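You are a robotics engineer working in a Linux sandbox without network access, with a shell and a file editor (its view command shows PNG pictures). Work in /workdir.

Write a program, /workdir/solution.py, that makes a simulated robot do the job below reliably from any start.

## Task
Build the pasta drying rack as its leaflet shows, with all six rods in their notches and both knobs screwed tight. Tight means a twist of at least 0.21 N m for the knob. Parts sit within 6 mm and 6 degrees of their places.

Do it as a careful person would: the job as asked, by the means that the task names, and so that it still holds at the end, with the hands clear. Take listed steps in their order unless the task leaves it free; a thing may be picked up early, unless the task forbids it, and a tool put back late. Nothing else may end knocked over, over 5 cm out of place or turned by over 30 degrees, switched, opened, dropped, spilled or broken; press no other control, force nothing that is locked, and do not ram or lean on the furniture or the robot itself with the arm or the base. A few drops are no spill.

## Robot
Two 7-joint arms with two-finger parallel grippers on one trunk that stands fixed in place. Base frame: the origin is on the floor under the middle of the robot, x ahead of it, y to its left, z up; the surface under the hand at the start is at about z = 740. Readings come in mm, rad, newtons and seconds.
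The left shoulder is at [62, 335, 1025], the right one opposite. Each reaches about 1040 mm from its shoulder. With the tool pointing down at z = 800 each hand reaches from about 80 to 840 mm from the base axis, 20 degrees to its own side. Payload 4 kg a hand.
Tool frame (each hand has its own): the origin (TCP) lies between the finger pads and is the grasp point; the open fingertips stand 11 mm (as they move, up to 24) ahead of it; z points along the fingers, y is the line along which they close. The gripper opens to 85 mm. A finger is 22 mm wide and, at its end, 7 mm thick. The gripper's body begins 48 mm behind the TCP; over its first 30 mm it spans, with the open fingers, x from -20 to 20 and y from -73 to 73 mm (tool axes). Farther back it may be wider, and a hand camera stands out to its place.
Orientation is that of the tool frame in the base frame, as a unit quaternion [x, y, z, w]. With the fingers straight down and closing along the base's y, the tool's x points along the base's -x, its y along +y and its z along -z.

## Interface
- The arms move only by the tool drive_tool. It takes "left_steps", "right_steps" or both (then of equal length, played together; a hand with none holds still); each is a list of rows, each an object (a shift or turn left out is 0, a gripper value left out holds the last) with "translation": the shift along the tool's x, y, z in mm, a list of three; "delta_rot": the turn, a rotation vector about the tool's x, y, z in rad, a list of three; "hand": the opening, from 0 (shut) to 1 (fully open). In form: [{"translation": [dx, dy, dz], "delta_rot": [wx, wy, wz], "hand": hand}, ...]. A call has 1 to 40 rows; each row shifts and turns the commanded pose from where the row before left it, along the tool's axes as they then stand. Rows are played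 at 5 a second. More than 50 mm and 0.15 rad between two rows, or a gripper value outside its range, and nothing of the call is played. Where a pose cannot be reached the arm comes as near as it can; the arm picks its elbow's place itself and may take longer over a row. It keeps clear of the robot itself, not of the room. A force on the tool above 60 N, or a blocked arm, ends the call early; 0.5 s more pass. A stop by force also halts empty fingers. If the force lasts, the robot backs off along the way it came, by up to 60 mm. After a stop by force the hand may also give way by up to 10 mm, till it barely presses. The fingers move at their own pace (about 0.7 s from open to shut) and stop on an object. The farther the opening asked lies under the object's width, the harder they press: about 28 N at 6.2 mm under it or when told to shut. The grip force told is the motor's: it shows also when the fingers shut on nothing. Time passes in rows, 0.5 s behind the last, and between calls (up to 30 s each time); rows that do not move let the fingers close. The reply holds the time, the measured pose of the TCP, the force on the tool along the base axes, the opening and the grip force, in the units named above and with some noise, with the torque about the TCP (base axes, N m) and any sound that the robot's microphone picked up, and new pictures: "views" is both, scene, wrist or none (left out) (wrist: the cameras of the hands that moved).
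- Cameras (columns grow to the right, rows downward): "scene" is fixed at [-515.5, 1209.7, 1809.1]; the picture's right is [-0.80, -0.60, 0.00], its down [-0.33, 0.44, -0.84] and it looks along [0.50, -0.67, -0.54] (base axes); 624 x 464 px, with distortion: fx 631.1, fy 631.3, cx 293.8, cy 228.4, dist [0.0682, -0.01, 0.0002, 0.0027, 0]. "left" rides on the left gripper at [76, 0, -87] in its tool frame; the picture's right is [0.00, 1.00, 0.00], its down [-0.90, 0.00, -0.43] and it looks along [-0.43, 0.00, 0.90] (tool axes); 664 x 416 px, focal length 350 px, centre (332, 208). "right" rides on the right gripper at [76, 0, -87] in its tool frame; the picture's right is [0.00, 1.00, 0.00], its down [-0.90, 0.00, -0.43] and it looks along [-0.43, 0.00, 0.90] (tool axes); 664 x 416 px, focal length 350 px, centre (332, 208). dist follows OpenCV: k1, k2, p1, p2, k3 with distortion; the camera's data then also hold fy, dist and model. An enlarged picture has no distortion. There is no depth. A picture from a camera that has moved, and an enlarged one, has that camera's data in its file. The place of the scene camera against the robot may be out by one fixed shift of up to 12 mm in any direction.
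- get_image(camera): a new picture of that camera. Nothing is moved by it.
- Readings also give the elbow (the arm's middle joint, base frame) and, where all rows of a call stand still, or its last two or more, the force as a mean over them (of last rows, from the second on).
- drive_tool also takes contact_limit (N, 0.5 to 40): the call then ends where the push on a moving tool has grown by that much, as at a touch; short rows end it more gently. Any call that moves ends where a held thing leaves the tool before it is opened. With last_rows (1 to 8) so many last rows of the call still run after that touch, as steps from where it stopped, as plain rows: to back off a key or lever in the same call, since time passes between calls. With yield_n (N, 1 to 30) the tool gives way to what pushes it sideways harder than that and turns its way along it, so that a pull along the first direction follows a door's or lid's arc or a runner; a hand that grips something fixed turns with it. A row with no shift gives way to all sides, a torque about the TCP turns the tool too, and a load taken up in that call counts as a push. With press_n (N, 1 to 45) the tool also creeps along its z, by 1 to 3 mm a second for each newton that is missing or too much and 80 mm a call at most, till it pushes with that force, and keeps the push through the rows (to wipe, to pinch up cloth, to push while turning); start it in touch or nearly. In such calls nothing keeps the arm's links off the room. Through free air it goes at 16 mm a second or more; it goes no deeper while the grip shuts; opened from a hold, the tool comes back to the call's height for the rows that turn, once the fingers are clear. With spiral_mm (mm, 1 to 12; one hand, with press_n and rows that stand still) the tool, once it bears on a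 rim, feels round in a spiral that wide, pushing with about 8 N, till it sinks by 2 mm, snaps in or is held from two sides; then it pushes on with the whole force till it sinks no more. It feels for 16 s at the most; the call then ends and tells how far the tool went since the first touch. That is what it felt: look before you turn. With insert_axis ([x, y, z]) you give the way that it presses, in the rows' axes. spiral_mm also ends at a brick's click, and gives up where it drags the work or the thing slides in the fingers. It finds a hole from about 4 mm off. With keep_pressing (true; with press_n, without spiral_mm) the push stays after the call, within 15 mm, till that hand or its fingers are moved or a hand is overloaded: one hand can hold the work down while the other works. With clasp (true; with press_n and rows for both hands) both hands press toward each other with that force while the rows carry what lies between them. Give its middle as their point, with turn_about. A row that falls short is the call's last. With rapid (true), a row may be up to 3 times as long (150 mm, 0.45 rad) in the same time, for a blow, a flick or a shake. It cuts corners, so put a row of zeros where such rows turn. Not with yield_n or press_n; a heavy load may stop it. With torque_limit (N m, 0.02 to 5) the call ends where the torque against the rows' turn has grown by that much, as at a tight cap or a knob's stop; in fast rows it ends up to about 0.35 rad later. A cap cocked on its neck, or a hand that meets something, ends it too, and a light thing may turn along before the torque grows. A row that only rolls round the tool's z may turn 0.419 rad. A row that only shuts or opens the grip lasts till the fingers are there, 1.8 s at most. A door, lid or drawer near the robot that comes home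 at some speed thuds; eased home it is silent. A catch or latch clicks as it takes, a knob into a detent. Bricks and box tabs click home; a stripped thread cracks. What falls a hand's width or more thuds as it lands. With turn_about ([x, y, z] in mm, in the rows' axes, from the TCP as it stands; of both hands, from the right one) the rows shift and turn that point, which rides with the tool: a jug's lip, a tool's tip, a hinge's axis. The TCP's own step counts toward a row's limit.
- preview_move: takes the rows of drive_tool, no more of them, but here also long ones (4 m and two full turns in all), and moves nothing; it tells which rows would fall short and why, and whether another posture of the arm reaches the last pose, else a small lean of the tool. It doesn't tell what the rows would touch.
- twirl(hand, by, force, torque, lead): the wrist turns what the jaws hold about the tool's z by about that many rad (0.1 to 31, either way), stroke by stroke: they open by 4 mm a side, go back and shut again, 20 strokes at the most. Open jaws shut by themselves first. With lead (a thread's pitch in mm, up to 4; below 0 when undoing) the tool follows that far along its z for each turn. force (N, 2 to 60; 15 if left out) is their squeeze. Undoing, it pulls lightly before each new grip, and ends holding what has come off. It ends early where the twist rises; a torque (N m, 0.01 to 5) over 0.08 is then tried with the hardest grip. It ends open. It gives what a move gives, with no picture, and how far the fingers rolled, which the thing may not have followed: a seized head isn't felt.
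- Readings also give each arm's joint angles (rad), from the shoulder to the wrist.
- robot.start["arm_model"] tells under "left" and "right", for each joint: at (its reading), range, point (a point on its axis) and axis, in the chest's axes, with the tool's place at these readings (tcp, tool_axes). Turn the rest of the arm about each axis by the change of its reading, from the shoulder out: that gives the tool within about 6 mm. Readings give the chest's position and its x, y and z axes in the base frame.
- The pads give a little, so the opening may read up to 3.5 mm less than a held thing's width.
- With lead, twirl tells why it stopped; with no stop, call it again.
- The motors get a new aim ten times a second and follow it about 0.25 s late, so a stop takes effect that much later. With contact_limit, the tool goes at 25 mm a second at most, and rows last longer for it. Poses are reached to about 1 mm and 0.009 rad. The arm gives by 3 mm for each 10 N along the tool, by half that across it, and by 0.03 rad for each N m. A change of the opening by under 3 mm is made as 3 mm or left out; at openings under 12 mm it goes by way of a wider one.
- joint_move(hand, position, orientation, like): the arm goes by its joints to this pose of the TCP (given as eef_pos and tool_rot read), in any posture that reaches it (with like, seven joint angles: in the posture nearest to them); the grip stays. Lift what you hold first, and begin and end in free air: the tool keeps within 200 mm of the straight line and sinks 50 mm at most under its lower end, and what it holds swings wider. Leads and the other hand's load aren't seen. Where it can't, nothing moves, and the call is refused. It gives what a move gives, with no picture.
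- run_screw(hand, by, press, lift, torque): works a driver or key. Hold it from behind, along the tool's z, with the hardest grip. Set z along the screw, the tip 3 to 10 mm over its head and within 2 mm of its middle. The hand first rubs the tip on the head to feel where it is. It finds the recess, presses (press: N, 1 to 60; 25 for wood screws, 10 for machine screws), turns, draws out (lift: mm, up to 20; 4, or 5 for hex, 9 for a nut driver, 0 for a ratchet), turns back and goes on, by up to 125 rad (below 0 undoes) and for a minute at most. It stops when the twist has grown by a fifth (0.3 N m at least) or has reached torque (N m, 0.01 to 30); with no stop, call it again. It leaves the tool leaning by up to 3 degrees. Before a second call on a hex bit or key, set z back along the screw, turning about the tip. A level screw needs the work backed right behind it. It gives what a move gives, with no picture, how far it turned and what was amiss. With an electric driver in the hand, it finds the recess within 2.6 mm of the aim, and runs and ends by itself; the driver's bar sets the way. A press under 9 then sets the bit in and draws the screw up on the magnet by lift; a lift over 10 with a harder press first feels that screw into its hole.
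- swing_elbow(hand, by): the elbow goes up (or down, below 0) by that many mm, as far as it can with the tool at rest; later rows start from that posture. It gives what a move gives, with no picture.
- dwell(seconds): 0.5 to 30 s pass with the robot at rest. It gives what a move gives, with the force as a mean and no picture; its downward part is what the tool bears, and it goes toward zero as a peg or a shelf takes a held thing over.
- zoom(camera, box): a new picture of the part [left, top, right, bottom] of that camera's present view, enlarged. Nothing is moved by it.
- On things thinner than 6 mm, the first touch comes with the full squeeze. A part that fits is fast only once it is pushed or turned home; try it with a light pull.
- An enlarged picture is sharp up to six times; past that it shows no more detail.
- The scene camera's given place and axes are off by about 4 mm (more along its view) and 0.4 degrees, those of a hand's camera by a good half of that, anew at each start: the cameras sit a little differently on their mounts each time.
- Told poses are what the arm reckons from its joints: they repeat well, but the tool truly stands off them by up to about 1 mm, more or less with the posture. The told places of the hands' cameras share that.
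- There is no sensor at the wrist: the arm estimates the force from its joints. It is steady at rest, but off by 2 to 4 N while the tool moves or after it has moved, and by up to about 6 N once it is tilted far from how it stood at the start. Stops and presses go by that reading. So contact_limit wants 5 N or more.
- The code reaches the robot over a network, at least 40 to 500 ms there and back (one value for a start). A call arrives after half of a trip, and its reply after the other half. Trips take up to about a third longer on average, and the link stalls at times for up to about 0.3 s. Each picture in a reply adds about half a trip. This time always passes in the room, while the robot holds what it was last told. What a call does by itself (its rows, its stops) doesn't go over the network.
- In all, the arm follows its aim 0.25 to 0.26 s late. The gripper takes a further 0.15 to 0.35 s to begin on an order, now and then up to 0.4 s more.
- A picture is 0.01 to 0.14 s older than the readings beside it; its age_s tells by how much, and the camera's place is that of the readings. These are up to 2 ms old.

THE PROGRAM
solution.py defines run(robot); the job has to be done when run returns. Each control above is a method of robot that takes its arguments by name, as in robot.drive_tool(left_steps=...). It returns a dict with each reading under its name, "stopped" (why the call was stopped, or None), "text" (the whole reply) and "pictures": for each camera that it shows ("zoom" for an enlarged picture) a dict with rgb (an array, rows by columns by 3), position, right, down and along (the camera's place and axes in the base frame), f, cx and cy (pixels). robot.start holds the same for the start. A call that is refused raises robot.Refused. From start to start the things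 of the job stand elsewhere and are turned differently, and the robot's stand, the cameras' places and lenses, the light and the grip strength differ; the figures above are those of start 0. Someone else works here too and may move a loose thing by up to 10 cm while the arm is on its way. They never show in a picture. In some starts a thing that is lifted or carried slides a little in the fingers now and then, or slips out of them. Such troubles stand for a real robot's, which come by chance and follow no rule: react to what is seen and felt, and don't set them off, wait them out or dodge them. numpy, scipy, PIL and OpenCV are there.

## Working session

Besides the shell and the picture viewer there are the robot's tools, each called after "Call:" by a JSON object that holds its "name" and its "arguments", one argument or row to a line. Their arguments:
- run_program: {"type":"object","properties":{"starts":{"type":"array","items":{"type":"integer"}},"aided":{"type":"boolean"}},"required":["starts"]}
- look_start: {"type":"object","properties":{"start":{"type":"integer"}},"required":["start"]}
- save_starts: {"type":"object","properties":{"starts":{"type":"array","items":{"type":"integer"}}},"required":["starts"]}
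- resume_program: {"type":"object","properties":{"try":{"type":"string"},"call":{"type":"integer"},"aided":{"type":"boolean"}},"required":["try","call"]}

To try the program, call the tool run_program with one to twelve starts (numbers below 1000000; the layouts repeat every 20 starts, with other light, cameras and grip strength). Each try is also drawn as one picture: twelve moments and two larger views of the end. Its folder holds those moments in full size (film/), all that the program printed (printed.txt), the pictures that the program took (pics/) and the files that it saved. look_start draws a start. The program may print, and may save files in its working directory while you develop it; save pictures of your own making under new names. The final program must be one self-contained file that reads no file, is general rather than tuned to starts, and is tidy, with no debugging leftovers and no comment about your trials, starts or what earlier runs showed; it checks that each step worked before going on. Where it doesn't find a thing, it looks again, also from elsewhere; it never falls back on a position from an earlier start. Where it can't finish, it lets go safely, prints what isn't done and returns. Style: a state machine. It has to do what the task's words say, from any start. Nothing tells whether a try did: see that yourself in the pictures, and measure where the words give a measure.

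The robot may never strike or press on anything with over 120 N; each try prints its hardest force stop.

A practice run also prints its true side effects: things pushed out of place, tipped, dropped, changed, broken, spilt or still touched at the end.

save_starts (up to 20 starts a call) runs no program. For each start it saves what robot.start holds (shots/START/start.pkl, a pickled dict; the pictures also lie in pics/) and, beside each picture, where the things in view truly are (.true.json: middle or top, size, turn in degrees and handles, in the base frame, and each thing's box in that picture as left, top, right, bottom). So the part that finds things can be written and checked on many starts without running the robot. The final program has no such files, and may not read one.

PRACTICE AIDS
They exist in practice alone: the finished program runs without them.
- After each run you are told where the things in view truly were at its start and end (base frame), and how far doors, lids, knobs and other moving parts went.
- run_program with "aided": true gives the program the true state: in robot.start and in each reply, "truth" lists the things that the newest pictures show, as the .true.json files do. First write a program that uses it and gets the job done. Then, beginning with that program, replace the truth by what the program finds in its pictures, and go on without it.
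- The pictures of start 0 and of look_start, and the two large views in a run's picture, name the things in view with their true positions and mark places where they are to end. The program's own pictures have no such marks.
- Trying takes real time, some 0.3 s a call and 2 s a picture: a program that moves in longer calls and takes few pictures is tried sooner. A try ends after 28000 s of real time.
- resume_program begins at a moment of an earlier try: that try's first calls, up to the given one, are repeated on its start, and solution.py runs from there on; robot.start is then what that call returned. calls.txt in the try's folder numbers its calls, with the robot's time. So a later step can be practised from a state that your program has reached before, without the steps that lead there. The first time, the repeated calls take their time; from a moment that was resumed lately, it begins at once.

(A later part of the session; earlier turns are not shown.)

```bash
cd /workdir; awk '$1>=1440 && $1<=1580' runs/024_start96/log.txt | grep -a -v -E "creep|jump" | cut -c1-200 | head -60; echo; awk '$1>=440 && $1<=540' runs/024_start93/log.txt | grep -a -v -E "creep|jump" | cut -c1-200 | tail -32
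```

```text
1458.3    >> left fingers rolled: 9.425 | strokes: 5
1459.5    best knob [155] [303.1, 73.3, 983.9] [-13.0, 0.2, -0.9] d [0.79 0.66 -1.63 0.31 -0.23 -5.74] sup 0.83 len 301
1509.1    >> left fingers rolled: 9.425 | strokes: 5
1510.2    best knob [156] [301.4, 72.5, 982.3] [-14.2, 0.0, -0.4] d [-1.55 -1.14 -1.68 0.52 -0.21 -1.17] sup 0.84 len 300
1569.1    STOP left the twist at the wrist rose to the torque asked for
1570.2    best knob [157] [301.8, 72.8, 980.7] [-23.9, -0.5, 0.1] d [0.26 0.48 -1.56 0.53 -0.46 5.33] sup 0.83 len 302
1572.4 STATE check call 872
1576.1 ## misfit check knob [5.9 0.6] [301.8  72.8 980.7]
1576.1    best knob [158, 159] [301.6, 72.8, 980.0] [-24.4, -0.6, -0.5] d [-0.23 -0.06 -0.75 -0.61 -0.09 -0.54] sup 0.77 len 613
1576.1    best knob [158, 159] [301.6, 72.8, 980.0] [-24.2, -0.6, -0.7] d [-2.39 -5.34 1.00 -0.70 -0.68 5.58] sup 0.77 len 613
1576.1    fit keeper [158, 159] [303.2, 75.2, 964.9] [30.7, 0.8, -0.1] d [-3.73 -0.00 0.06 -0.01 -0.01 0.49] sup 0.26 len 245
1576.1 ## CHECK: a keeper strip of the rack is not where it was
1576.1 STATE recover call 877
1579.5 STATE survey call 879

 493.7    fit post* [46] [-21.4, -0.0, 1.0] [90.1, -0.1, -129.2] d [-0.01 0.17 -10.49 0.48 -0.05 -0.01] sup 0.99 len 175
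 493.7 STATE align call 231
 496.1    fit post* [47] [-22.1, -0.0, 0.4] [90.1, -0.1, -128.6] d [-0.03 -0.06 0.03 -0.09 -0.03 -0.00] sup 0.99 len 176
 496.1    fit post* [47] [-21.8, -0.0, 1.1] [90.2, -0.0, -129.0] d [-0.04 -0.38 -0.61 -0.41 -0.06 0.00] sup 0.99 len 175
 496.1    fit post* [47] [-21.6, -0.0, 1.1] [90.2, -0.0, -129.1] d [-0.04 -0.30 -0.75 -0.57 -0.06 0.00] sup 0.99 len 175
 499.5    fit post* [48] [-22.0, 0.1, 0.5] [90.1, -0.1, -128.7] d [0.09 -0.02 -0.08 -0.05 0.04 -0.01] sup 0.99 len 176
 499.5    fit post* [48] [-21.5, 0.1, 0.5] [90.1, -0.1, -129.2] d [0.08 0.33 -0.51 -0.60 0.02 -0.01] sup 0.99 len 175
 499.5    fit post* [48] [-20.1, 0.0, -0.6] [90.2, -0.1, -130.6] d [0.04 2.07 -0.94 -1.96 -0.01 -0.01] sup 1.00 len 174
 499.5    fit base [48] [398.3, 85.2, 793.7] [69.2, -0.0, -0.0] d [1.41 0.83 -0.25 -0.00 -0.02 -0.31] sup 0.93 len 384
 501.8    fit post* [49] [-21.9, 0.0, 0.6] [90.1, -0.1, -128.7] d [-0.03 -0.01 -0.17 -0.01 -0.00 -0.00] sup 0.97 len 176
 501.8    fit post* [49] [-21.9, 0.1, 0.9] [90.1, -0.1, -128.7] d [-0.03 -0.22 -0.39 -0.05 -0.01 -0.00] sup 0.97 len 176
 501.8    fit post* [49] [-22.2, 0.1, 1.3] [90.1, -0.1, -128.5] d [-0.03 -0.70 -0.41 0.23 -0.01 -0.00] sup 0.97 len 176
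 501.8    fit base [48, 49] [397.6, 85.5, 794.5] [69.1, -0.0, -0.1] d [0.01 0.70 0.47 -0.05 -0.03 -0.05] sup 0.81 len 721
 503.0 STATE insert call 242
 508.8   descended [[-0.17, -0.33, 0.08]] dt 5.8
 510.5    STOP right stopped in row 5 (right hand): the force on the tool changed by as much as was asked; the commanded pose now lies on the row's line, as far along as t
 510.5   guarded right left [-0.4 -0.2 36.5] F [-0.7  0.   0. ]
 511.6    fit post* [50] [-21.9, 0.1, 0.6] [90.1, -0.1, -128.7] d [0.03 -0.01 0.00 -0.01 -0.01 -0.00] sup 0.90 len 150
 511.6    fit post* [50] [-22.0, 0.1, 0.7] [90.1, -0.1, -128.7] d [0.03 -0.07 -0.00 -0.04 -0.01 -0.00] sup 0.90 len 150
 511.6    fit post* [50] [-22.1, 0.1, 0.8] [90.1, -0.1, -128.6] d [0.03 -0.27 0.00 0.13 -0.01 -0.00] sup 0.90 len 151
 526.5    >> right the right tool went since the first touch: [-5.8, -6.5, -0.8]
 527.7    fit post* [51] [-21.9, 0.1, 0.6] [90.2, -0.1, -128.7] d [-0.02 0.03 -0.00 0.03 -0.03 0.00] sup 0.96 len 85
 527.7    fit post* [51] [-21.7, 0.1, 0.3] [90.1, -0.1, -128.3] d [-0.02 0.43 -0.00 0.38 -0.01 0.00] sup 0.96 len 85
 527.7    fit post* [51] [-21.6, 0.1, 0.3] [90.1, -0.1, -127.9] d [-0.01 0.44 0.00 0.84 0.04 0.00] sup 0.94 len 85
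 531.8 STATE check call 258
 535.5 ## misfit check post [10.5  1.8] [347.5 -27.3 870.9]
 535.5    best post [52, 53] [349.7, -28.5, 870.9] [67.2, -0.2, -0.3] d [-0.31 -2.44 -0.00 0.76 -0.15 -0.47] sup 0.95 len 493
 535.5    best post [52, 53] [349.9, -28.8, 870.4] [66.6, -0.3, -0.1] d [-8.76 3.69 0.00 -0.01 -0.22 -2.53] sup 0.96 len 605
 535.5    fit base [52, 53] [398.0, 88.2, 794.4] [67.1, -0.1, -0.0] d [2.70 0.62 0.36 -0.02 -0.12 -1.99] sup 0.49 len 1338
 535.5 ## CHECK: the base is not where it was
 535.5 STATE recover call 263
 538.3 STATE survey call 265
```

```bash
cd /workdir && wc -l dev/p*_*.py && cat dev/p5_plan.py
```

```text
   301 dev/p1_geometry.py
   187 dev/p2_vision.py
   280 dev/p3_arm.py
   174 dev/p4_parts.py
   433 dev/p5_plan.py
   433 dev/p6_find.py
   480 dev/p7_job.py
  2288 total


# ----------------------------------------------------------------------------
# The workplace: what stands where, ways through it, and choosing grasps
# ----------------------------------------------------------------------------

LIFT = 70.0
TRAVEL_MARGIN = 30.0
NEAREST_WALL = -455.0
COVERED = 20.0
SHOVE = 16.0
UNSLID = (3.5, 4.0)
REST = {"left": (-0.5, -0.2, 0.0, 1.2, 0.0, 1.2), "right": (0.0, -0.2, 0.0, 1.2, 0.0, 1.2)}


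def first_of(options):
    """The first of the options that is not None, if there is one."""
    return next((option for option in options if option is not None), None)


def room_shape(wall):
    """The robot's own mast with its head, the side wall, and the far wall with its shelf."""
    shape = Shape("room").solid((-300, -25, 0), (-30, 25, 2000)).solid((-300, -50, 1440), (30, 50, 2000))
    shape.solid((-300, -1200, 0), (1500, wall, 2000))
    return shape.solid((980, -900, 0), (1500, 1500, 2000)).solid((800, -900, 1200), (1500, 1500, 2000))


UNSEEN = Shape("anything not yet seen").solid((NEAREST_TABLE, -550, 0), (1200, 800, 810))
UNSEEN.solid((620, -550, 0), (1200, 800, 1010))
PEDESTAL_RADIUS = 75.0


@dataclass
class Access:
    """A way for a hand to hold a part at some pose; the empty hand comes and goes by the offset door."""
    hand: Hand
    grasp: Grasp
    pose: np.ndarray
    door: np.ndarray
    joints: np.ndarray
    cost: float


@dataclass
class Plan:
    """One carry of a part: into a slot or, without one, to a place where it can be gripped anew."""
    part: Part
    pick: Access
    put: Access
    slot: Slot

    def cost(self):
        return self.pick.cost + self.put.cost


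class Workplace:
    """What is known of the things on the table, and moves that keep clear of them."""

    def __init__(self, robot):
        self.robot = robot
        self.hands = [Hand(robot, "left"), Hand(robot, "right")]
        elbow, _, tool = self.hands[1].arm.forward(self.hands[1].joints)
        self.room = room_shape(min(NEAREST_WALL, elbow[1] - 45, tool[1, 3] - 60))
        self.base, self.leaflet = None, None
        self.loose, self.trays = [], []
        self.slots = rack_slots()

    @property
    def built(self):
        return [slot.part for slot in self.slots if slot.part]

    def bodies(self, without=None):
        """The base and the parts that are in no hand, as (shape, pose)."""
        base = [] if self.base is None else [(BASE, self.base)]
        return base + [part.body for part in self.loose + self.built if part is not without]

    def screens(self, without=None):
        """What may hide a part from a camera."""
        return self.bodies(without) + [(LEAFLET, self.leaflet)]

    def open_slots(self):
        """The slots of the first step that is not done."""
        steps = [slot.step for slot in self.slots if not slot.done]
        return [slot for slot in self.slots if not slot.done and slot.step == steps[0]]

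    def supports(self, slot):
        """The parts that a slot's part is to sit on, the one that shows best first."""
        filled = {(each.kind, each.end): each.part for each in self.slots}
        if slot.kind is RODS:
            return [filled[ARMS, 0], filled[ARMS, 1]]
        kinds = {POSTS: (), ARMS: (POSTS,), KEEPERS: (ARMS, POSTS), KNOBS: (KEEPERS, POSTS)}[slot.kind]
        return [filled[kind, slot.end] for kind in kinds]

    def bears(self, slot):
        """Does another part sit on this slot's part?"""
        return any(other.part and (slot.part in self.supports(other) or (slot.kind, other.kind) == (RODS, KEEPERS))
                   for other in self.slots)

    def holds_up(self, part):
        """Does the part reach down to the table or to another thing, so that it can be resting there?"""
        balls = placed(part.pose, part_balls(part.kind.shape))
        return min((balls[:, 2] - balls[:, 3]).min() - TRAY_Z, Clutter(self.bodies()).gaps(balls).min()) < 20

    def seat(self, slot, like=LEVEL):
        """Where the slot's part is to sit on its supports as they stand: the twin pose nearest to like."""
        pose, parts = self.base @ slot.pose, self.supports(slot)
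        if slot.kind is RODS:
            y = slot.pose[1, 3]
            near, far = apply(parts[0].pose, (-5, y, 5)), apply(parts[1].pose, (-5, -y, 5))
            skew = heading(far - near) - heading(pose[:3, 2])
            pose = shift(*(near + far) / 2) @ turn("z", skew) @ frame(pose[:3, :3])
        elif parts:
            pose[:3, 3] = apply(parts[-1].pose, (0, 0, 97)) + (slot.pose[2, 3] - 173) * UP
        return nearest_twin(pose, slot.kind.twins, like)

    def misfit(self, slot, part):
        """How far a part is from the slot's seat, in mm and degrees; a rod or knob may be turned about its axis."""
        seat = self.seat(slot, part.pose)
        mm, degrees = gap(seat, part.pose)
        if part.kind is RODS:  # With both ends down in line, the notches' back walls have placed it lengthwise.
            mm = norm(apply(inv(seat) @ part.pose, RODS.nose)[:, :2].ravel()) / np.sqrt(2)
        return mm, angle(seat[:3, 2], part.pose[:3, 2]) if part.kind in (RODS, KNOBS) else degrees

    def move_rack(self, change):
        self.base = change @ self.base
        for part in self.built:
            part.pose = change @ part.pose

    def settle(self, kinds=KINDS):
        """Take the rack's parts of these kinds to sit squarely in their seats; a knob keeps its turn and height."""
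        for slot in self.slots:
            if slot.part and slot.kind in kinds:
                seat = self.seat(slot, slot.part.pose)
                slot.part.pose = shift(*(seat - slot.part.pose)[:2, 3]) @ slot.part.pose if slot.kind is KNOBS else seat

    def clutter(self, without=None):
        fixed = [(tray.fence, tray.pose) for tray in self.trays] + [(self.room, LEVEL)]
        fixed.append((UNSEEN, LEVEL) if self.leaflet is None else (LEAFLET, self.leaflet))
        return Clutter(self.bodies(without) + fixed)

    def pedestal_gaps(self, balls):
        offsets = [balls[..., :3] - hand.arm.shoulder for hand in self.hands]
        distances = [np.hypot(norm(each[..., :2]), np.maximum(each[..., 2], 0)) for each in offsets]
        return np.minimum(*distances) - PEDESTAL_RADIUS - balls[..., 3]

    def other(self, hand):
        return self.hands[hand is self.hands[0]]

    def gaps(self, hand, postures):
        """The least gap between the arm, with what it holds, and anything else, in each posture."""
        own = hand_balls(round(hand.width))
        if hand.load:
            swings = [turn("y", swing) @ hand.load.pose for swing in ((0,) if hand.load.sure else (0, 45, 90, -45))]
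            own = np.vstack([own, *(placed(pose, part_balls(hand.load.kind.shape)) for pose in swings)])
        balls = []
        for joints in postures:
            elbow, wrist, tool = hand.arm.forward(joints)
            balls.append(np.vstack([placed(tool, own), link_balls(hand.arm.shoulder, elbow, wrist)]))
        balls = np.array(balls)
        other = self.other(hand)
        elbow, wrist, tool = other.arm.forward(np.r_[REST[other.side], 0.0])
        idle = np.vstack([link_balls(other.arm.shoulder, elbow, wrist), link_balls(wrist, wrist, tool[:3, 3])[6:]])
        between = (norm(balls[..., None, :3] - idle[:, :3]) - idle[:, 3]).min(-1) - balls[..., 3] - 20
        least = np.min([self.clutter().gaps(balls), balls[..., 2] - balls[..., 3] - TRAY_Z, between], (0, 2))
        return np.minimum(least, self.pedestal_gaps(balls[:, :len(own)]).min(1) + TRAVEL_MARGIN / 2)

    def posture(self, hand, tool):
        """The easiest clear posture for a pose in free air, and its cost; None if there is none."""
        joints, _, strain = hand.arm.solve(tool)
        strain = strain + 0.25 * np.abs(joints - hand.joints).max(1)
        order = [k for k in np.argsort(strain)[:8] if np.isfinite(strain[k])]
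        for k, room in zip(order, self.gaps(hand, joints[order]) if order else ()):
            if room > TRAVEL_MARGIN:
                return joints[k], strain[k]
        return None

    def within_reach(self, hand, tool, margin=8.0):
        """Can the tool go straight to this nearby pose?"""
        joints, _, strain = hand.arm.solve(tool)
        change = np.where(np.isfinite(strain), np.abs(joints - hand.joints).max(1), np.inf)
        if change.min() > 0.9:
            return False
        return self.gaps(hand, np.linspace(hand.joints, joints[np.argmin(change)], 5)[1:]).min() > margin

    def detours(self, hand, joints):
        """Postures near this one that stand higher or farther back."""
        tool = hand.arm.forward(joints)[2]
        found = []
        for pose in ([shift(z=rise) @ tool for rise in (60, 130, 210, 300)]
                     + [shift(z=rise) @ tool @ shift(z=-130) for rise in (0, 130)]):
            options, _, strain = hand.arm.solve(pose)
            change = np.abs(options - joints).max(1)
            for k in {np.argmin(change + share * strain) for share in (0.1, 1.0)}:
                if np.isfinite(strain[k]) and change[k] < 1.8:
                    found.append(options[k])
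        found += [joints - (0, back, 0, out, 0, 0, 0)
                  for back, out in ((0.3, 0), (0.6, 0), (0, 0.6), (0.3, 0.8), (0.6, 0.4)) if joints[3] - out > 0.2]
        return [joints] + [each for each in found if hand.arm.is_regular(each)]

    def route(self, hand, goal):
        """The shortest chain of postures to the goal whose straight joint paths keep clear."""
        start = hand.joints
        outs, ins = self.detours(hand, start), self.detours(hand, goal)
        ends = self.gaps(hand, [start, goal]) - 3
        checked = {}

        def slack(a, b):
            """The margin that a leg keeps, apart from what it cannot keep near the route's ends."""
            if (id(a), id(b)) not in checked:
                path = np.linspace(a, b, int(np.abs(b - a).max() / 0.05) + 2)
                gaps = self.gaps(hand, path)
                near_ends = [end + 50 * np.abs(path - joints).max(1) for end, joints in zip(ends, (start, goal))]
                excused = gaps >= np.minimum(*near_ends)
                checked[id(a), id(b)] = gaps[~excused].min(initial=np.inf)
            return checked[id(a), id(b)]

        tall = [np.r_[REST[hand.side], end[6]] for end in (start, goal)]
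        chains = [[start] + [a] * (a is not start) + between + [b] * (b is not goal) + [goal]
                  for a in outs for b in ins for between in ([], tall)]
        chains.sort(key=lambda chain: (np.abs(np.diff(chain, axis=0)).max(1) + 0.3).sum())
        margins = TRAVEL_MARGIN * np.array((1.7, 1, 0.5) if hand.load else (1, 0.5))
        for margin, chain in itertools.product(margins, chains):
            if all(slack(a, b) >= margin for a, b in zip(chain, chain[1:])):
                return chain
        raise Blocked(f"no clear way for the {hand.side} arm")

    def travel(self, hand, tool, like):
        """Take the tool through free air to a pose, in about this posture, after the other arm has made room."""
        options, _, strain = hand.arm.solve(tool)
        if not np.isfinite(strain).any():
            raise Blocked(f"a pose is out of the {hand.side} arm's reach")
        self.park(self.other(hand))
        self.follow(hand, tool, options[np.argmin(np.where(np.isfinite(strain), norm(options - like), np.inf))])

    def visit(self, hand, vantages):
        """Go, with open fingers, to the first of these vantages to which there is a way; was there one?"""
        for _, tool, joints in vantages[:5]:
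            with contextlib.suppress(Blocked):
                self.travel(hand, tool, joints)
                hand.grip(85)
                return True
        return False

    def follow(self, hand, tool, joints):
        for station in self.route(hand, joints)[1:-1]:
            hand.stride(station)
        hand.stride(joints, tool)

    def park(self, hand):
        """Stand an idle arm up tall, out of the other's way."""
        joints = np.r_[REST[hand.side], np.clip(hand.joints[6], -1.6, 1.6)]
        if np.abs(hand.joints - joints)[[1, 3, 5]].max() > 0.2:
            self.follow(hand, hand.arm.forward(joints)[2], joints)

    def vantages(self, hand, target, reach, yaws=range(0, 360, 30), leans=(0,), bearings=(0,)):
        """The reachable ones of these poses to look at the target from, easiest first: (cost, tool, joints)."""
        options = []
        for yaw, lean, bearing in itertools.product(yaws, leans, bearings):
            tool = hand.viewpoint(target, reach, yaw, lean, bearing)
            if found := self.posture(hand, tool):
                options.append((found[1], tool, found[0]))
        return sorted(options, key=lambda option: option[0])

    def access(self, hand, grasp, shape, pose, rise, clutter):
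        """Can the hand hold a part at this pose, stand higher by rise with it, and come and go without it?"""
        tool = pose @ grasp.tool
        if tool[2, 2] > -0.3 or abs(tool[2, 1]) > 0.6:
            return None
        joints, elbows, strain = hand.arm.solve(tool)
        if not np.isfinite(strain).any():
            return None
        heights = apply(pose, shape.corners)[:, 2]
        doors = [LIFT * UP]
        if heights.max() > tool[2, 3] + 40:
            doors = [25 * UP - 45 * unit(tool[:3, 2] * (1, 1, 0)), (heights.max() + 45 - tool[2, 3]) * UP]
        own = hand_balls(grasp.opening)
        fingers = own[:, 3] < 8
        floor = self.ground(apply(tool, own[:, :3]), 4.0) + np.where(fingers, 0.3, 5.0)
        for door in doors:
            tools = [tool, shift(z=rise) @ tool, shift(*door) @ tool]
            solutions = [(joints, elbows, strain)] + [hand.arm.solve(each) for each in tools[1:]]
            worst = np.max([np.where(np.abs(each[0] - joints).max(1) < 1, each[2], np.inf) for each in solutions], 0)
            if not np.isfinite(worst).any():
                continue
            balls = np.array([placed(each, own) for each in tools])
            room = clutter.gaps(balls) - np.where(fingers, 0.5, 5.0)
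            if min(room.min(), (balls[..., 2] - balls[..., 3] - floor).min(), self.pedestal_gaps(balls).min()) < 0:
                continue
            tightness = 2.0 / (1 + room[:, fingers].min()) + 10.0 / (5 + room[:, ~fingers].min())
            for k in np.argsort(worst)[:4]:
                links = [link_balls(hand.arm.shoulder, solution[1][k], each[:3, 3] - hand.arm.wrist * each[:3, 2])
                         for solution, each in zip(solutions, tools)]
                if np.isfinite(worst[k]) and clutter.gaps(np.array(links)).min() > 20:
                    return Access(hand, grasp, pose, door, joints[k], worst[k] + tightness + grasp.cost / 2)
        return None

    def accesses(self, kind, poses, rise, pairs, clutter):
        """The best access to any of the poses for each of the pairs (hand, grasp) that has one."""
        found = {}
        for pair, pose in itertools.product(pairs, poses):
            access = self.access(*pair, kind.shape, pose, rise, clutter)
            if access and (pair not in found or access.cost < found[pair].cost):
                found[pair] = access
        return found

    def as_held(self, access, pose, rise):
        """The access for the part as it now sits in the hand; None if it has slid so that there is none."""
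        hand, shape = access.hand, access.hand.load.kind.shape
        grasp = replace(access.grasp, tool=inv(hand.load.pose))
        if within(gap(grasp.tool, access.grasp.tool), UNSLID):
            return access
        return None if shape is KNOB else self.access(hand, grasp, shape, pose, rise, self.clutter())

    def seat_accesses(self, slot, pairs, clutter):
        poses = [self.seat(slot) @ twin for twin in slot.kind.twins]
        return self.accesses(slot.kind, poses, slot.kind.hover, [pair for pair in pairs if pair[1].seats], clutter)

    def pick_accesses(self, part, instead_of=None):
        pairs = [pair for pair in itertools.product(self.hands, part.kind.grasps) if pair not in part.failed]
        clutter = self.clutter(instead_of or part)
        found = self.accesses(part.kind, [part.pose], LIFT, pairs, clutter)
        if clutter.gaps(placed(shift(z=15) @ part.pose, part_balls(part.kind.shape))).min() < -5:
            for access in found.values():
                access.cost += COVERED
        return found

    def direct_plan(self, parts, slots):
        """The cheapest way to take one of the parts to one of the slots in a single grip."""
        plans = []
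        picks = {part: self.pick_accesses(part) for part in parts}
        pairs = list(dict.fromkeys(pair for found in picks.values() for pair in found))
        for slot in slots:
            seats = self.seat_accesses(slot, pairs, self.clutter(parts[0] if len(parts) == 1 else None))
            plans += [Plan(part, found[pair], seats[pair], slot)
                      for part, found in picks.items() for pair in found if pair in seats]
        return min(plans, key=Plan.cost, default=None)

    def on_rack(self, part):
        return part.pose[2, 3] > self.base[2, 3] + 20

    def carry_plan(self, parts, slots):
        """The next carry that brings one of the parts nearer to one of the slots; what lies on the rack goes first."""
        for group in filter(None, (list(filter(self.on_rack, parts)), parts)):
            if plan := self.direct_plan(group, slots) or first_of(self.regrasp_plan(part, slots) for part in group):
                return plan
        return None

    def shove_plan(self, parts):
        """A short drag under shut fingers for the uppermost of the parts that lie too near something to be gripped."""
        hemmed = [part for part in parts if not self.on_rack(part) and not self.pick_accesses(part)]
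        return first_of(self.freeing_drag(part) for part in sorted(hemmed, key=lambda part: -part.pose[2, 3]))

    def freeing_drag(self, part):
        """The drag toward the nearest place where the part could be gripped, and not toward the table's edge."""
        kind, clutter, own = part.kind, self.clutter(part), inv(part.pose)
        yaw = heading(part.pose[:3, :3] @ kind.shape.axis)
        top = apply(own, (*part.pose[:2, 3], part.corners[:, 2].max() + 2))
        for distance in (10, 20, 35):
            plans = []
            for bearing in yaw + np.arange(0, 360, 45 if kind is KNOBS else 90):
                way = turn("z", bearing)[:3, 0]
                if (part.corners + SHOVE * way)[:, 0].min() < min(part.corners[:, 0].min() - 3, NEAREST_TABLE + 110):
                    continue
                if not self.pick_accesses(Part(kind, shift(*distance * way) @ part.pose), part):
                    continue
                across = own[:3, :3] @ np.cross(way, UP)
                presses = [pinch(top, -own[:3, 2], flip * across, 0.0, cost=0.0, play=0.0) for flip in (1, -1)]
                starts = self.accesses(kind, [part.pose], LIFT, itertools.product(self.hands, presses), clutter)
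                ends = self.accesses(kind, [shift(*SHOVE * way) @ part.pose], LIFT, starts, clutter)
                plans += [Plan(part, starts[pair], end, None) for pair, end in ends.items()]
            if plans:
                return min(plans, key=Plan.cost)
        return None

    def tightening_plan(self, slot):
        """A grip on a knob that sits on its stud."""
        pairs = [(hand, grasp) for hand in self.hands for grasp in KNOBS.grasps if grasp.seats]
        found = self.accesses(KNOBS, [slot.part.pose], LIFT, pairs, self.clutter(slot.part)).values()
        return min((Plan(slot.part, each, each, slot) for each in found), key=Plan.cost, default=None)

    def ground(self, points, margin=0.0):
        """The height of the top under the points."""
        heights = np.full(len(points), TABLE_Z)
        for tray in self.trays:
            heights[tray.covers(points, margin)] = TRAY_Z
        return heights

    def free_rests(self, part):
        """Poses in which the part could be laid down, at a few free and level places that lie well apart."""
        clutter, balls = self.clutter(part), part_balls(part.kind.shape)
        grid = np.array([(x, y, TRAY_Z + 10, 0) for x in range(330, 600, 20) for y in range(-100, 620, 20)], float)
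        rim = np.array([(x, y, 0) for x, y in circle(16, 4)])
        front = max((tray.pose[0, 3] - BOARD.extent[0] for tray in self.trays), default=330) + 20
        poses, spots = [], []
        for spot in grid[np.argsort(norm(grid[:, :2] - (440, 300)) / 5 - np.minimum(clutter.gaps(grid), 70))]:
            if len(spots) == 7 or any(norm(spot - taken) < 70 for taken in spots):
                continue
            count = len(poses)
            for yaw, rest in itertools.product(range(0, 360, 30), part.kind.rests):
                pose = shift(*spot[:2], self.ground(spot[None, :3])[0]) @ turn("z", yaw) @ rest
                body = placed(pose, balls)
                under = (body[:, None, :3] + rim).reshape(-1, 3)
                if np.ptp(self.ground(under)) == 0 and under[:, 0].min() > front and clutter.gaps(body).min() > 14:
                    poses.append(pose)
            if len(poses) > count:
                spots.append(spot)
        return poses

    def regrasp_plan(self, part, slots):
        """The first leg of the shortest chain of picking up and laying down that ends in one of the slots."""
        kind, clutter, rests = part.kind, self.clutter(part), self.free_rests(part)
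        pairs = list(itertools.product(self.hands, kind.grasps))
        picks = self.pick_accesses(part)
        first_legs = [self.accesses(kind, [pose], LIFT, picks, clutter) for pose in rests]
        to_go = {}
        for slot in slots:
            for pair, access in self.seat_accesses(slot, pairs, clutter).items():
                to_go[pair] = min(to_go.get(pair, np.inf), access.cost)
        for _ in range(3):
            plans, farther = [], dict(to_go)
            onward = [min((to_go[pair] + access.cost for pair, access
                           in self.accesses(kind, [pose], LIFT, to_go, clutter).items()), default=np.inf)
                      for pose in rests]
            for cost, legs in zip(onward, first_legs):
                plans += [(cost + picks[pair].cost + leg.cost + leg.pose[2, 3] / 25, Plan(part, picks[pair], leg, None))
                          for pair, leg in legs.items() if np.isfinite(cost)]
            if plans:
                return min(plans, key=lambda plan: plan[0])[1]
            for cost, pose in zip(onward, rests):
                for pair, access in self.accesses(kind, [pose], LIFT, pairs * int(np.isfinite(cost)), clutter).items():
                    farther[pair] = min(farther.get(pair, np.inf), cost + access.cost)
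            to_go = farther
        return None
```

```bash
cd /workdir && cat dev/p7_job.py
```

```text
# ----------------------------------------------------------------------------
# The job
# ----------------------------------------------------------------------------

TOUCH = 8.0
THREAD_PITCH = 1.0
TIGHT = 0.30
SEATED = (4.5, 4.0)
ON_STUD = (10.0, 12.0)
ON_RIM = 33.5
ONE_END_IN = 7.5
SCREWED_DOWN = 3.0
HEADROOM = 45.0
PATIENCE = 7
PECKS = [(0, 0), (1, 0), (-1, 0), (0, 1), (0, -1), (2, 0), (-2, 0), *rectangle(2.2, 2.2)]


def between_pads(fit, width):
    """Can fingers at this opening be holding a shape that is so fitted in the tool's frame?"""
    pads = lattice((-9, 0, 9), (0,), fingertip(width) - np.arange(3, 40, 6), 0)
    return Clutter([(fit.shape, fit.pose)]).gaps(np.array(pads)).min() < 1


class State(enum.Enum):
    SURVEY = enum.auto()
    CHOOSE = enum.auto()
    APPROACH = enum.auto()
    PICK = enum.auto()
    SHOVE = enum.auto()
    LAY_DOWN = enum.auto()
    ALIGN = enum.auto()
    INSERT = enum.auto()
    SCREW = enum.auto()
    CHECK = enum.auto()
    REVIEW = enum.auto()
    RECOVER = enum.auto()
    FINISH = enum.auto()
    END = enum.auto()


class Job:
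    """The state machine that builds the rack. Each state is a method that gives the next state."""

    def __init__(self, robot):
        self.robot = robot
        self.place = Workplace(robot)
        self.finder = Finder(self.place)
        self.plan = None
        self.way_out = None
        self.stale = False
        self.reviewed = False
        self.progress, self.troubles, self.carries, self.alignments = 0, 0, 0, 0

    def run(self, state=State.SURVEY):
        while state is not State.END:
            try:
                state = getattr(self, state.name.lower())()
            except (Trouble, self.robot.Refused) as trouble:
                print(f"{state.name}: {trouble}")
                self.troubles += 1
                if state is State.FINISH:
                    state = State.END
                else:
                    state = State.RECOVER if self.troubles < PATIENCE + 2 else State.FINISH
        self.report()

    def report(self):
        left = Counter(slot.kind.name for slot in self.place.slots if not slot.done)
        if left:
            print("Not done:", ", ".join(f"{name} ({count})" for name, count in left.items()))
        else:
            print("The rack is built and both knobs are tight.")

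    # Looking

    def loose_parts(self, kind):
        """The loose parts of a kind, after a close look at those that were not seen well."""
        loose = self.place.loose
        for part in [part for part in loose if part.kind is kind and not part.sure]:
            if not self.finder.inspect(part):
                loose.remove(part)
        return [part for part in loose if part.kind is kind]

    def look_twice(self, hand, part):
        """Pictures of a part from here and from a little to the side, where the hand then stays."""
        views = [hand.look(part.corners)]
        for side in (65, -65, 35, -35):
            aside = shift(z=15) @ hand.tool @ shift(40 if part.kind is RODS else 0, side)
            if self.place.within_reach(hand, aside):
                hand.drive(aside)
                return views + [hand.look(part.corners)]
        return views

    def find_load(self, hand, view, far=True):
        """The held part's pose in the hand, or None. The pads fix it across; along them it may slide and swing."""
        load, views = hand.load, [view.in_tool_frame()]
        shape, across = load.kind.shape, np.abs(load.pose[1, :3]) > 0.8
        screens = [(body, inv(view.tool) @ pose) for body, pose in self.place.bodies()]

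        def deviation(slack):
            if shape is KNOB:
                return spread(0.6 + slack / 3, (1 + slack, 1 + slack, 4 + slack))
            return spread(np.where(across, 0.7, slack + shape.axis), np.where(across, slack, 0.5))

        best = unmoved = Fit(views, shape, load.pose, deviation(0.4), screens)
        if shape is ROD and unmoved.support > SURE:  # Only its width shows, which tells nothing finer.
            return unmoved.pose
        for slack in (3.0, 12.0):
            fit = Fit(views, shape, load.pose, deviation(slack), screens)
            if fit.support > best.support + (0.15 if shape is ROD else 0.08) and between_pads(fit, hand.width):
                # Light on a post's rounded edges can make it look nearer or farther, but moves neither of its ends.
                if shape is not POST or unmoved.support < SURE or fit.difference(unmoved.pose) > 1.5:
                    best = fit
        if far and unmoved.support < SURE and shape is not KNOB:
            guesses = [turn("y", swing) @ load.pose @ shift(*slide * shape.axis)
                       for swing in range(-45, 46, 15) for slide in range(-90, 91, 15)]
            fit = best_fit(views, shape, guesses, deviation(6.0), screens)
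            end_on = abs(unit(views[0].camera[:3, 3]) @ fit.pose[:3, :3] @ shape.axis) > 0.93
            if fit.support > SURE and fit.gain() > 1.25 * best.gain() and between_pads(fit, hand.width) and not end_on:
                best = fit
        return best.pose if best.support > SEEN else None

    def measure_load(self, hand, view):
        """Bring the held part's pose in the hand up to date; gives how far it has moved, in mm and degrees."""
        before, pose = hand.load.pose, self.find_load(hand, view)
        hand.load.sure = pose is not None
        if pose is None:
            raise Trouble(f"the {hand.load.kind.name} can't be made out in the hand")
        hand.load.pose = pose
        return gap(before, pose)

    def measure_height(self, hand, seat):
        """How high the held part's nose still stands over the seat."""
        load, pose = hand.load, self.find_load(hand, hand.look(), far=False)
        load.pose = load.pose if pose is None else pose
        return apply(hand.tool @ load.pose, load.kind.nose)[:, 2].max() - apply(seat, load.kind.nose)[:, 2].max()

    def measure_supports(self, slot, views, mm):
        """Bring the rack's model into line with what these views show of a slot's supports."""
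        place, parts = self.place, self.place.supports(slot)
        if not parts:
            fit = Fit(views, BASE, on_table(place.base), spread((mm, mm, 0.6), (0.1, 0.1, mm / 3)), place.bodies()[1:])
            if fit.length < IN_SIGHT:
                return False
            if fit.support < SEEN:
                raise Lost("the base is not where it was")
            place.move_rack(fit.pose @ inv(place.base))
        found = False
        for part in parts:
            main = part.kind is parts[0].kind
            deviation = spread((mm, mm, 0.7), (0.3, 0.3, 0.8)) if main else spread((1, 1, 0.4), (0.2, 0.2, 0.8))
            fit = Fit(views, part.kind.shape, part.pose, deviation, place.bodies(part))
            if main and fit.length > (3 if found else 1) * IN_SIGHT and fit.support < LIKELY:
                raise Lost(f"a {part.kind.name} of the rack is not where it was")
            if fit.support < LIKELY or (main and fit.length < IN_SIGHT):
                continue
            if main and not found:
                top = apply(inv(part.pose), (place.base @ slot.pose)[:3, 3]) * (part.kind is POSTS)
                place.move_rack(shift(*(apply(fit.pose, top) - apply(part.pose, top))))
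            part.pose, found = fit.pose, True
        return found or not parts

    # States

    def survey(self):
        """Look over the whole table."""
        if self.troubles >= PATIENCE:
            return State.FINISH
        self.finder.survey()
        self.stale = False
        return State.CHOOSE

    def choose(self):
        """Settle on the next part, its slot, the hand and the grip."""
        place = self.place
        if self.stale:
            return State.SURVEY
        done = sum(slot.done for slot in place.slots)
        if done > self.progress:
            self.progress, self.troubles, self.carries = done, 0, 0
        slots = place.open_slots()
        self.carries += 1
        if not slots or self.carries > 3 * PATIENCE:
            return State.FINISH
        kind = slots[0].kind
        if kind is KEEPERS and len(slots) == 2 and not self.reviewed:
            return State.REVIEW

        place.settle([RODS])
        parts, empty = self.loose_parts(kind), [slot for slot in place.slots if slot.kind is kind and not slot.part]
        for part, slot in itertools.product(parts, empty):
            part.normalise()
            if within(place.misfit(slot, part), ON_STUD if kind is KNOBS else SEATED):
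                place.loose.remove(part)
                slot.part = part
                return State.CHOOSE
        free = [slot for slot in slots if not slot.part]
        tightening = first_of(place.tightening_plan(slot) for slot in slots if slot.part)
        self.plan = tightening or place.carry_plan(parts, free)
        if not self.plan:
            for part in parts:
                part.failed, part.sure = (), False
            parts = self.loose_parts(kind)
            self.plan = place.carry_plan(parts, free) or place.shove_plan(parts)
        if not self.plan:
            raise Trouble(f"no {kind.name} is in sight that can be gripped and brought to its place")
        return State.APPROACH

    def approach(self):
        """Go to the part and see whether it and its neighbours still lie so that the grip will do."""
        place, part, pick = self.place, self.plan.part, self.plan.pick
        hand, kind = pick.hand, part.kind
        hand.grip(pick.grasp.opening)
        try:
            place.travel(hand, shift(*pick.door) @ part.pose @ pick.grasp.tool, pick.joints)
        except Blocked:
            part.failed += ((hand, pick.grasp),)
            return State.CHOOSE
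        views = self.look_twice(hand, part)
        fit = refit(views, part, place.screens(part))
        if fit.support < SEEN:
            raise Lost(f"the {kind.name} is not where it was")
        part.pose = nearest_twin(fit.pose, kind.twins, part.pose)
        part.normalise()
        for other in place.loose:
            if other.sure and other is not part and gap(other.pose, part.pose)[0] < 80:
                fit = confirm(views, other, place.screens(other))
                if fit.merit() > SURE:
                    other.pose = fit.pose
        access = place.access(hand, pick.grasp, kind.shape, part.pose, LIFT, place.clutter(part))
        if not access or not within(gap(part.pose, pick.pose), (25, 15)):
            return State.CHOOSE
        self.plan.pick = access
        return State.PICK if pick.grasp.width else State.SHOVE

    def pick(self):
        """Come down on the part by feel, grip it and lift it; a knob that sits on its stud stays there."""
        place, part, pick = self.place, self.plan.part, self.plan.pick
        hand, grasp = pick.hand, pick.grasp
        tool = pick.pose @ grasp.tool
        hand.drive(shift(*pick.door) @ tool)
        self.way_out = hand, hand.tool, grasp.opening
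        hand.descend(shift(*pick.door * 0.4) @ tool, [(0, 0, fingertip(grasp.opening))], unit(pick.door), 0.7)
        hand.drive(tool, 5, contact_limit=TOUCH)
        hand.rest()
        if gap(hand.tool, tool)[0] > 3.5:
            part.failed += ((hand, grasp),)
            raise Lost(f"the fingers met something on their way to the {part.kind.name}")
        hand.grip(0)
        hand.rest()
        if abs(hand.width - grasp.width) > 4:
            part.failed += ((hand, grasp),)
            raise Lost(f"the fingers missed the {part.kind.name}")
        if part in place.built:
            return State.SCREW

        place.loose.remove(part)
        hand.load, hand.load_width = Part(part.kind, inv(hand.tool) @ part.pose), hand.width
        hand.load.pose[1, 3] = 0.0
        self.way_out = hand, shift(z=LIFT) @ hand.tool, grasp.opening
        hand.nudge(LIFT * UP, 15)
        self.way_out, self.alignments = None, 0
        if not within(self.measure_load(hand, hand.look()), (15, 12)):
            raise Trouble(f"the {part.kind.name} has slid in the fingers")
        return State.ALIGN if self.plan.slot else State.LAY_DOWN

    def shove(self):
        """Press lightly on the part with shut fingers and drag it into the clear."""
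        part, press, end = self.plan.part, self.plan.pick, self.plan.put
        hand, tool = press.hand, press.pose @ press.grasp.tool
        hand.drive(shift(*press.door) @ tool)
        self.way_out = hand, hand.tool, 0.0
        hand.drive(shift(z=12) @ tool)
        hand.drive(shift(z=-7) @ tool, 2, contact_limit=TOUCH - 2)
        hand.nudge((*(end.pose - press.pose)[:2, 3], 0), 2, press_n=TOUCH - 2)
        hand.nudge(12 * UP)
        self.leave()
        part.pose = shift(*(end.pose - press.pose)[:2, 3] / (2 if part.kind is RODS else 1)) @ part.pose
        part.failed, part.sure = (), False
        return State.CHOOSE

    def lay_down(self):
        """Set the held part on its free place; by feel alone if its pose in the hand is unknown or allows no better."""
        place, put = self.place, self.plan.put
        hand, load = put.hand, put.hand.load
        tool = put.pose @ put.grasp.tool
        self.come_over(put, tool, LIFT)
        pose = self.find_load(hand, hand.look())
        load.pose = inv(put.grasp.tool) if pose is None else pose
        if pose is not None and (adapted := place.as_held(put, put.pose, LIFT)):
            put, tool = adapted, put.pose @ inv(pose)
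            place.travel(hand, shift(z=LIFT) @ tool, put.joints)
            hand.drive(shift(z=LIFT if self.stale else 14) @ tool)
        else:
            self.stale = True
        self.way_out = hand, shift(z=LIFT) @ tool, put.grasp.opening
        for _ in range(3):
            hand.drive(shift(z=-4) @ tool, 3, contact_limit=TOUCH - 2)
            if hand.tool[2, 3] < tool[2, 3] + 10:
                break
        place.loose.append(self.let_go(put))
        return State.CHOOSE

    def come_over(self, access, tool, height):
        """Carry the load to this height over a pose of the tool or, since it may slide on the way, to well above it."""
        with contextlib.suppress(Blocked):
            return self.place.travel(access.hand, shift(z=height + HEADROOM) @ tool, access.joints)
        self.place.travel(access.hand, shift(z=height) @ tool, access.joints)

    def let_go(self, access):
        """Ease off, open and leave; gives the part as it was left."""
        hand = access.hand
        hand.rest()
        if hand.force[2] > 4:
            hand.nudge(0.3 * (hand.force[2] - 2) * UP)
        part = Part(hand.load.kind, hand.tool @ hand.load.pose)
        hand.load = None
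        self.way_out = hand, shift(*access.door) @ hand.tool, access.grasp.opening
        self.leave()
        return part

    def leave(self):
        """Go back into free air the way the hand came, with open fingers unless they hold a part."""
        hand, tool, opening = self.way_out
        self.way_out = None
        if not hand.load:
            hand.grip(opening)
        hand.drive(tool, 15)

    def align(self):
        """Hold the part over its seat and measure both, from two places; begin again if the part slides meanwhile."""
        place, slot, put = self.place, self.plan.slot, self.plan.put
        hand, kind = put.hand, slot.kind
        self.alignments += 1
        seat = place.seat(slot, put.pose)
        self.come_over(put, seat @ put.grasp.tool, kind.hover)
        self.measure_load(hand, hand.look())
        put = place.as_held(put, seat, kind.hover)
        if not put or self.alignments > 3:
            raise Trouble(f"the {kind.name} has slid too far in the fingers")
        self.plan.put = put
        place.travel(hand, shift(z=kind.hover) @ seat @ inv(hand.load.pose), put.joints)
        views = []
        for x, y, up in kind.sights:
            tool = shift(z=kind.hover + up) @ seat @ inv(hand.load.pose)
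            tool = shift(*(x * unit(tool[:3, 0] * (1, 1, 0)) + y * tool[:3, 1])) @ tool
            if not place.within_reach(hand, tool, 1.0):
                tool = shift(z=kind.hover) @ seat @ inv(hand.load.pose) @ shift(y=np.sign(y) * 30)
            hand.drive(tool)
            views.append(hand.look())
            if not within(self.measure_load(hand, views[-1]), (8, 6)):
                hand.nudge(HEADROOM * UP)
                return State.ALIGN
            found = self.measure_supports(slot, views, 4.0 - len(views))
            seat = place.seat(slot, seat)
        if not found:
            raise Lost(f"the place for the {kind.name} is not in sight")
        hand.drive(shift(z=kind.hover + kind.sights[-1][2]) @ seat @ inv(hand.load.pose))
        return State.INSERT

    def insert(self):
        """Lower the part by feel; where it lands on a rim, try again a little to one side."""
        slot, put = self.plan.slot, self.plan.put
        hand, kind = put.hand, slot.kind
        seat = self.place.seat(slot, put.pose)
        home = ONE_END_IN if kind is RODS and self.alignments > 1 else kind.home
        for x, y in np.multiply(PECKS[:5] if self.alignments == 1 else PECKS, kind.play):
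            tool = seat @ inv(hand.load.pose)
            self.way_out = hand, shift(z=kind.hover) @ tool, put.grasp.opening
            tool = shift(*x * np.cross(tool[:3, 1], UP) + y * tool[:3, 1]) @ tool
            hand.descend(shift(z=kind.entry + 3) @ tool, apply(hand.load.pose, kind.nose))
            hand.drive(shift(z=kind.stop) @ tool, kind.pace, contact_limit=TOUCH)
            height = self.measure_height(hand, seat)
            if height > home and kind is POSTS:
                hand.feel_in()
                height = self.measure_height(hand, seat)
                if home < height < ON_RIM:  # On the rim it can be pushed up between the fingers, which doesn't show.
                    hand.load.pose = inv(hand.tool) @ shift(z=ON_RIM - height) @ hand.tool @ hand.load.pose
                    height = ON_RIM
            if height > home:
                hand.nudge(max(kind.entry + 3 - height, 3) * UP, 8)
            elif kind is KNOBS:
                slot.part, slot.tight, hand.load = Part(kind, hand.tool @ hand.load.pose), False, None
                return State.SCREW
            else:
                slot.part = self.let_go(put)
                return State.CHECK
        self.leave()
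        if self.alignments < 2:
            return State.ALIGN
        raise Trouble(f"the {kind.name} doesn't go in")

    def screw(self):
        """Turn the knob, which the fingers hold on its stud, till the twist rises with the knob down on the keeper."""
        place, slot, put = self.place, self.plan.slot, self.plan.put
        hand, knob = put.hand, slot.part
        seat = place.seat(slot)
        for _ in range(8):
            self.way_out = hand, shift(*put.door) @ hand.tool, KNOB_OPENING
            stopped = hand.twirl(3 * np.pi, TIGHT, THREAD_PITCH)
            fit = confirm([hand.look()], knob, place.screens(knob))
            if fit.support < LIKELY:
                place.loose.append(Part(KNOBS, knob.pose, sure=False))
                slot.part = None
                raise Lost("the knob is not on its stud")
            knob.pose = fit.pose
            if stopped and knob.pose[2, 3] - seat[2, 3] < SCREWED_DOWN:
                slot.tight = True
                self.way_out = hand, shift(*put.door) @ hand.tool, KNOB_OPENING
                self.leave()
                return State.CHECK
            hand.nudge(knob.pose[:3, 3] - (hand.tool @ inv(put.grasp.tool))[:3, 3])
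            if stopped:
                hand.twirl(-2 * np.pi, TIGHT, -THREAD_PITCH)
        raise Trouble("the knob doesn't come tight")

    def check(self):
        """Does the part sit in its seat? One that was let go part of the way in may have dropped home."""
        place, slot = self.place, self.plan.slot
        hand, part = self.plan.put.hand, slot.part
        views = self.look_twice(hand, part)
        guesses = [part]
        if not within(place.misfit(slot, part), SEATED):
            guesses.append(Part(part.kind, place.seat(slot, part.pose)))
        fit = max((confirm(views, guess, place.screens(part)) for guess in guesses), key=Fit.gain)
        if fit.support > SEEN:
            part.pose = fit.pose
            self.measure_supports(slot, views, 2.0)
            part.pose = fit.pose
            part.normalise()
        if fit.support < SEEN or not within(place.misfit(slot, part), SEATED):
            slot.part, part.sure = None, False
            place.loose.append(part)
        return State.CHOOSE

    def review(self):
        """Before the keepers shut them in: do all rods still lie in their notches?"""
        place = self.place
        slots = [slot for slot in place.slots if slot.kind is RODS]
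        views = self.finder.close_views(np.vstack([slot.part.corners for slot in slots]), 330, place.screens())
        self.measure_supports(slots[0], views, 3.0)
        place.settle([RODS])
        self.reviewed = True
        for slot in slots:
            if Fit(views, ROD, slot.part.pose, spread((1, 1, 1.5), 0.4), place.screens(slot.part)).support < SEEN:
                place.loose.append(Part(RODS, slot.part.pose, sure=False))
                slot.part = None
        return State.CHOOSE

    def recover(self):
        """Get clear of the work, lay back what the hand holds, and look at everything anew."""
        self.stale = True
        for hand in self.place.hands:
            hand.still = False
            with contextlib.suppress(Lost):
                hand.rest()
        if self.way_out:
            self.leave()
        if self.plan and self.plan.pick.hand.load:
            self.plan.put, self.plan.slot = self.plan.pick, None
            return State.LAY_DOWN
        return State.SURVEY

    def finish(self):
        """Set down what is still held, by feel, and stand both arms clear."""
        if self.way_out:
            self.leave()
        for hand in self.place.hands:
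            if hand.load:
                hand.nudge((TABLE_Z - hand.tool[2, 3]) * UP, 5, contact_limit=TOUCH)
                self.let_go(self.plan.pick)
        for hand in self.place.hands:
            self.place.park(hand)
        return State.END


def run(robot):
    Job(robot).run()
```

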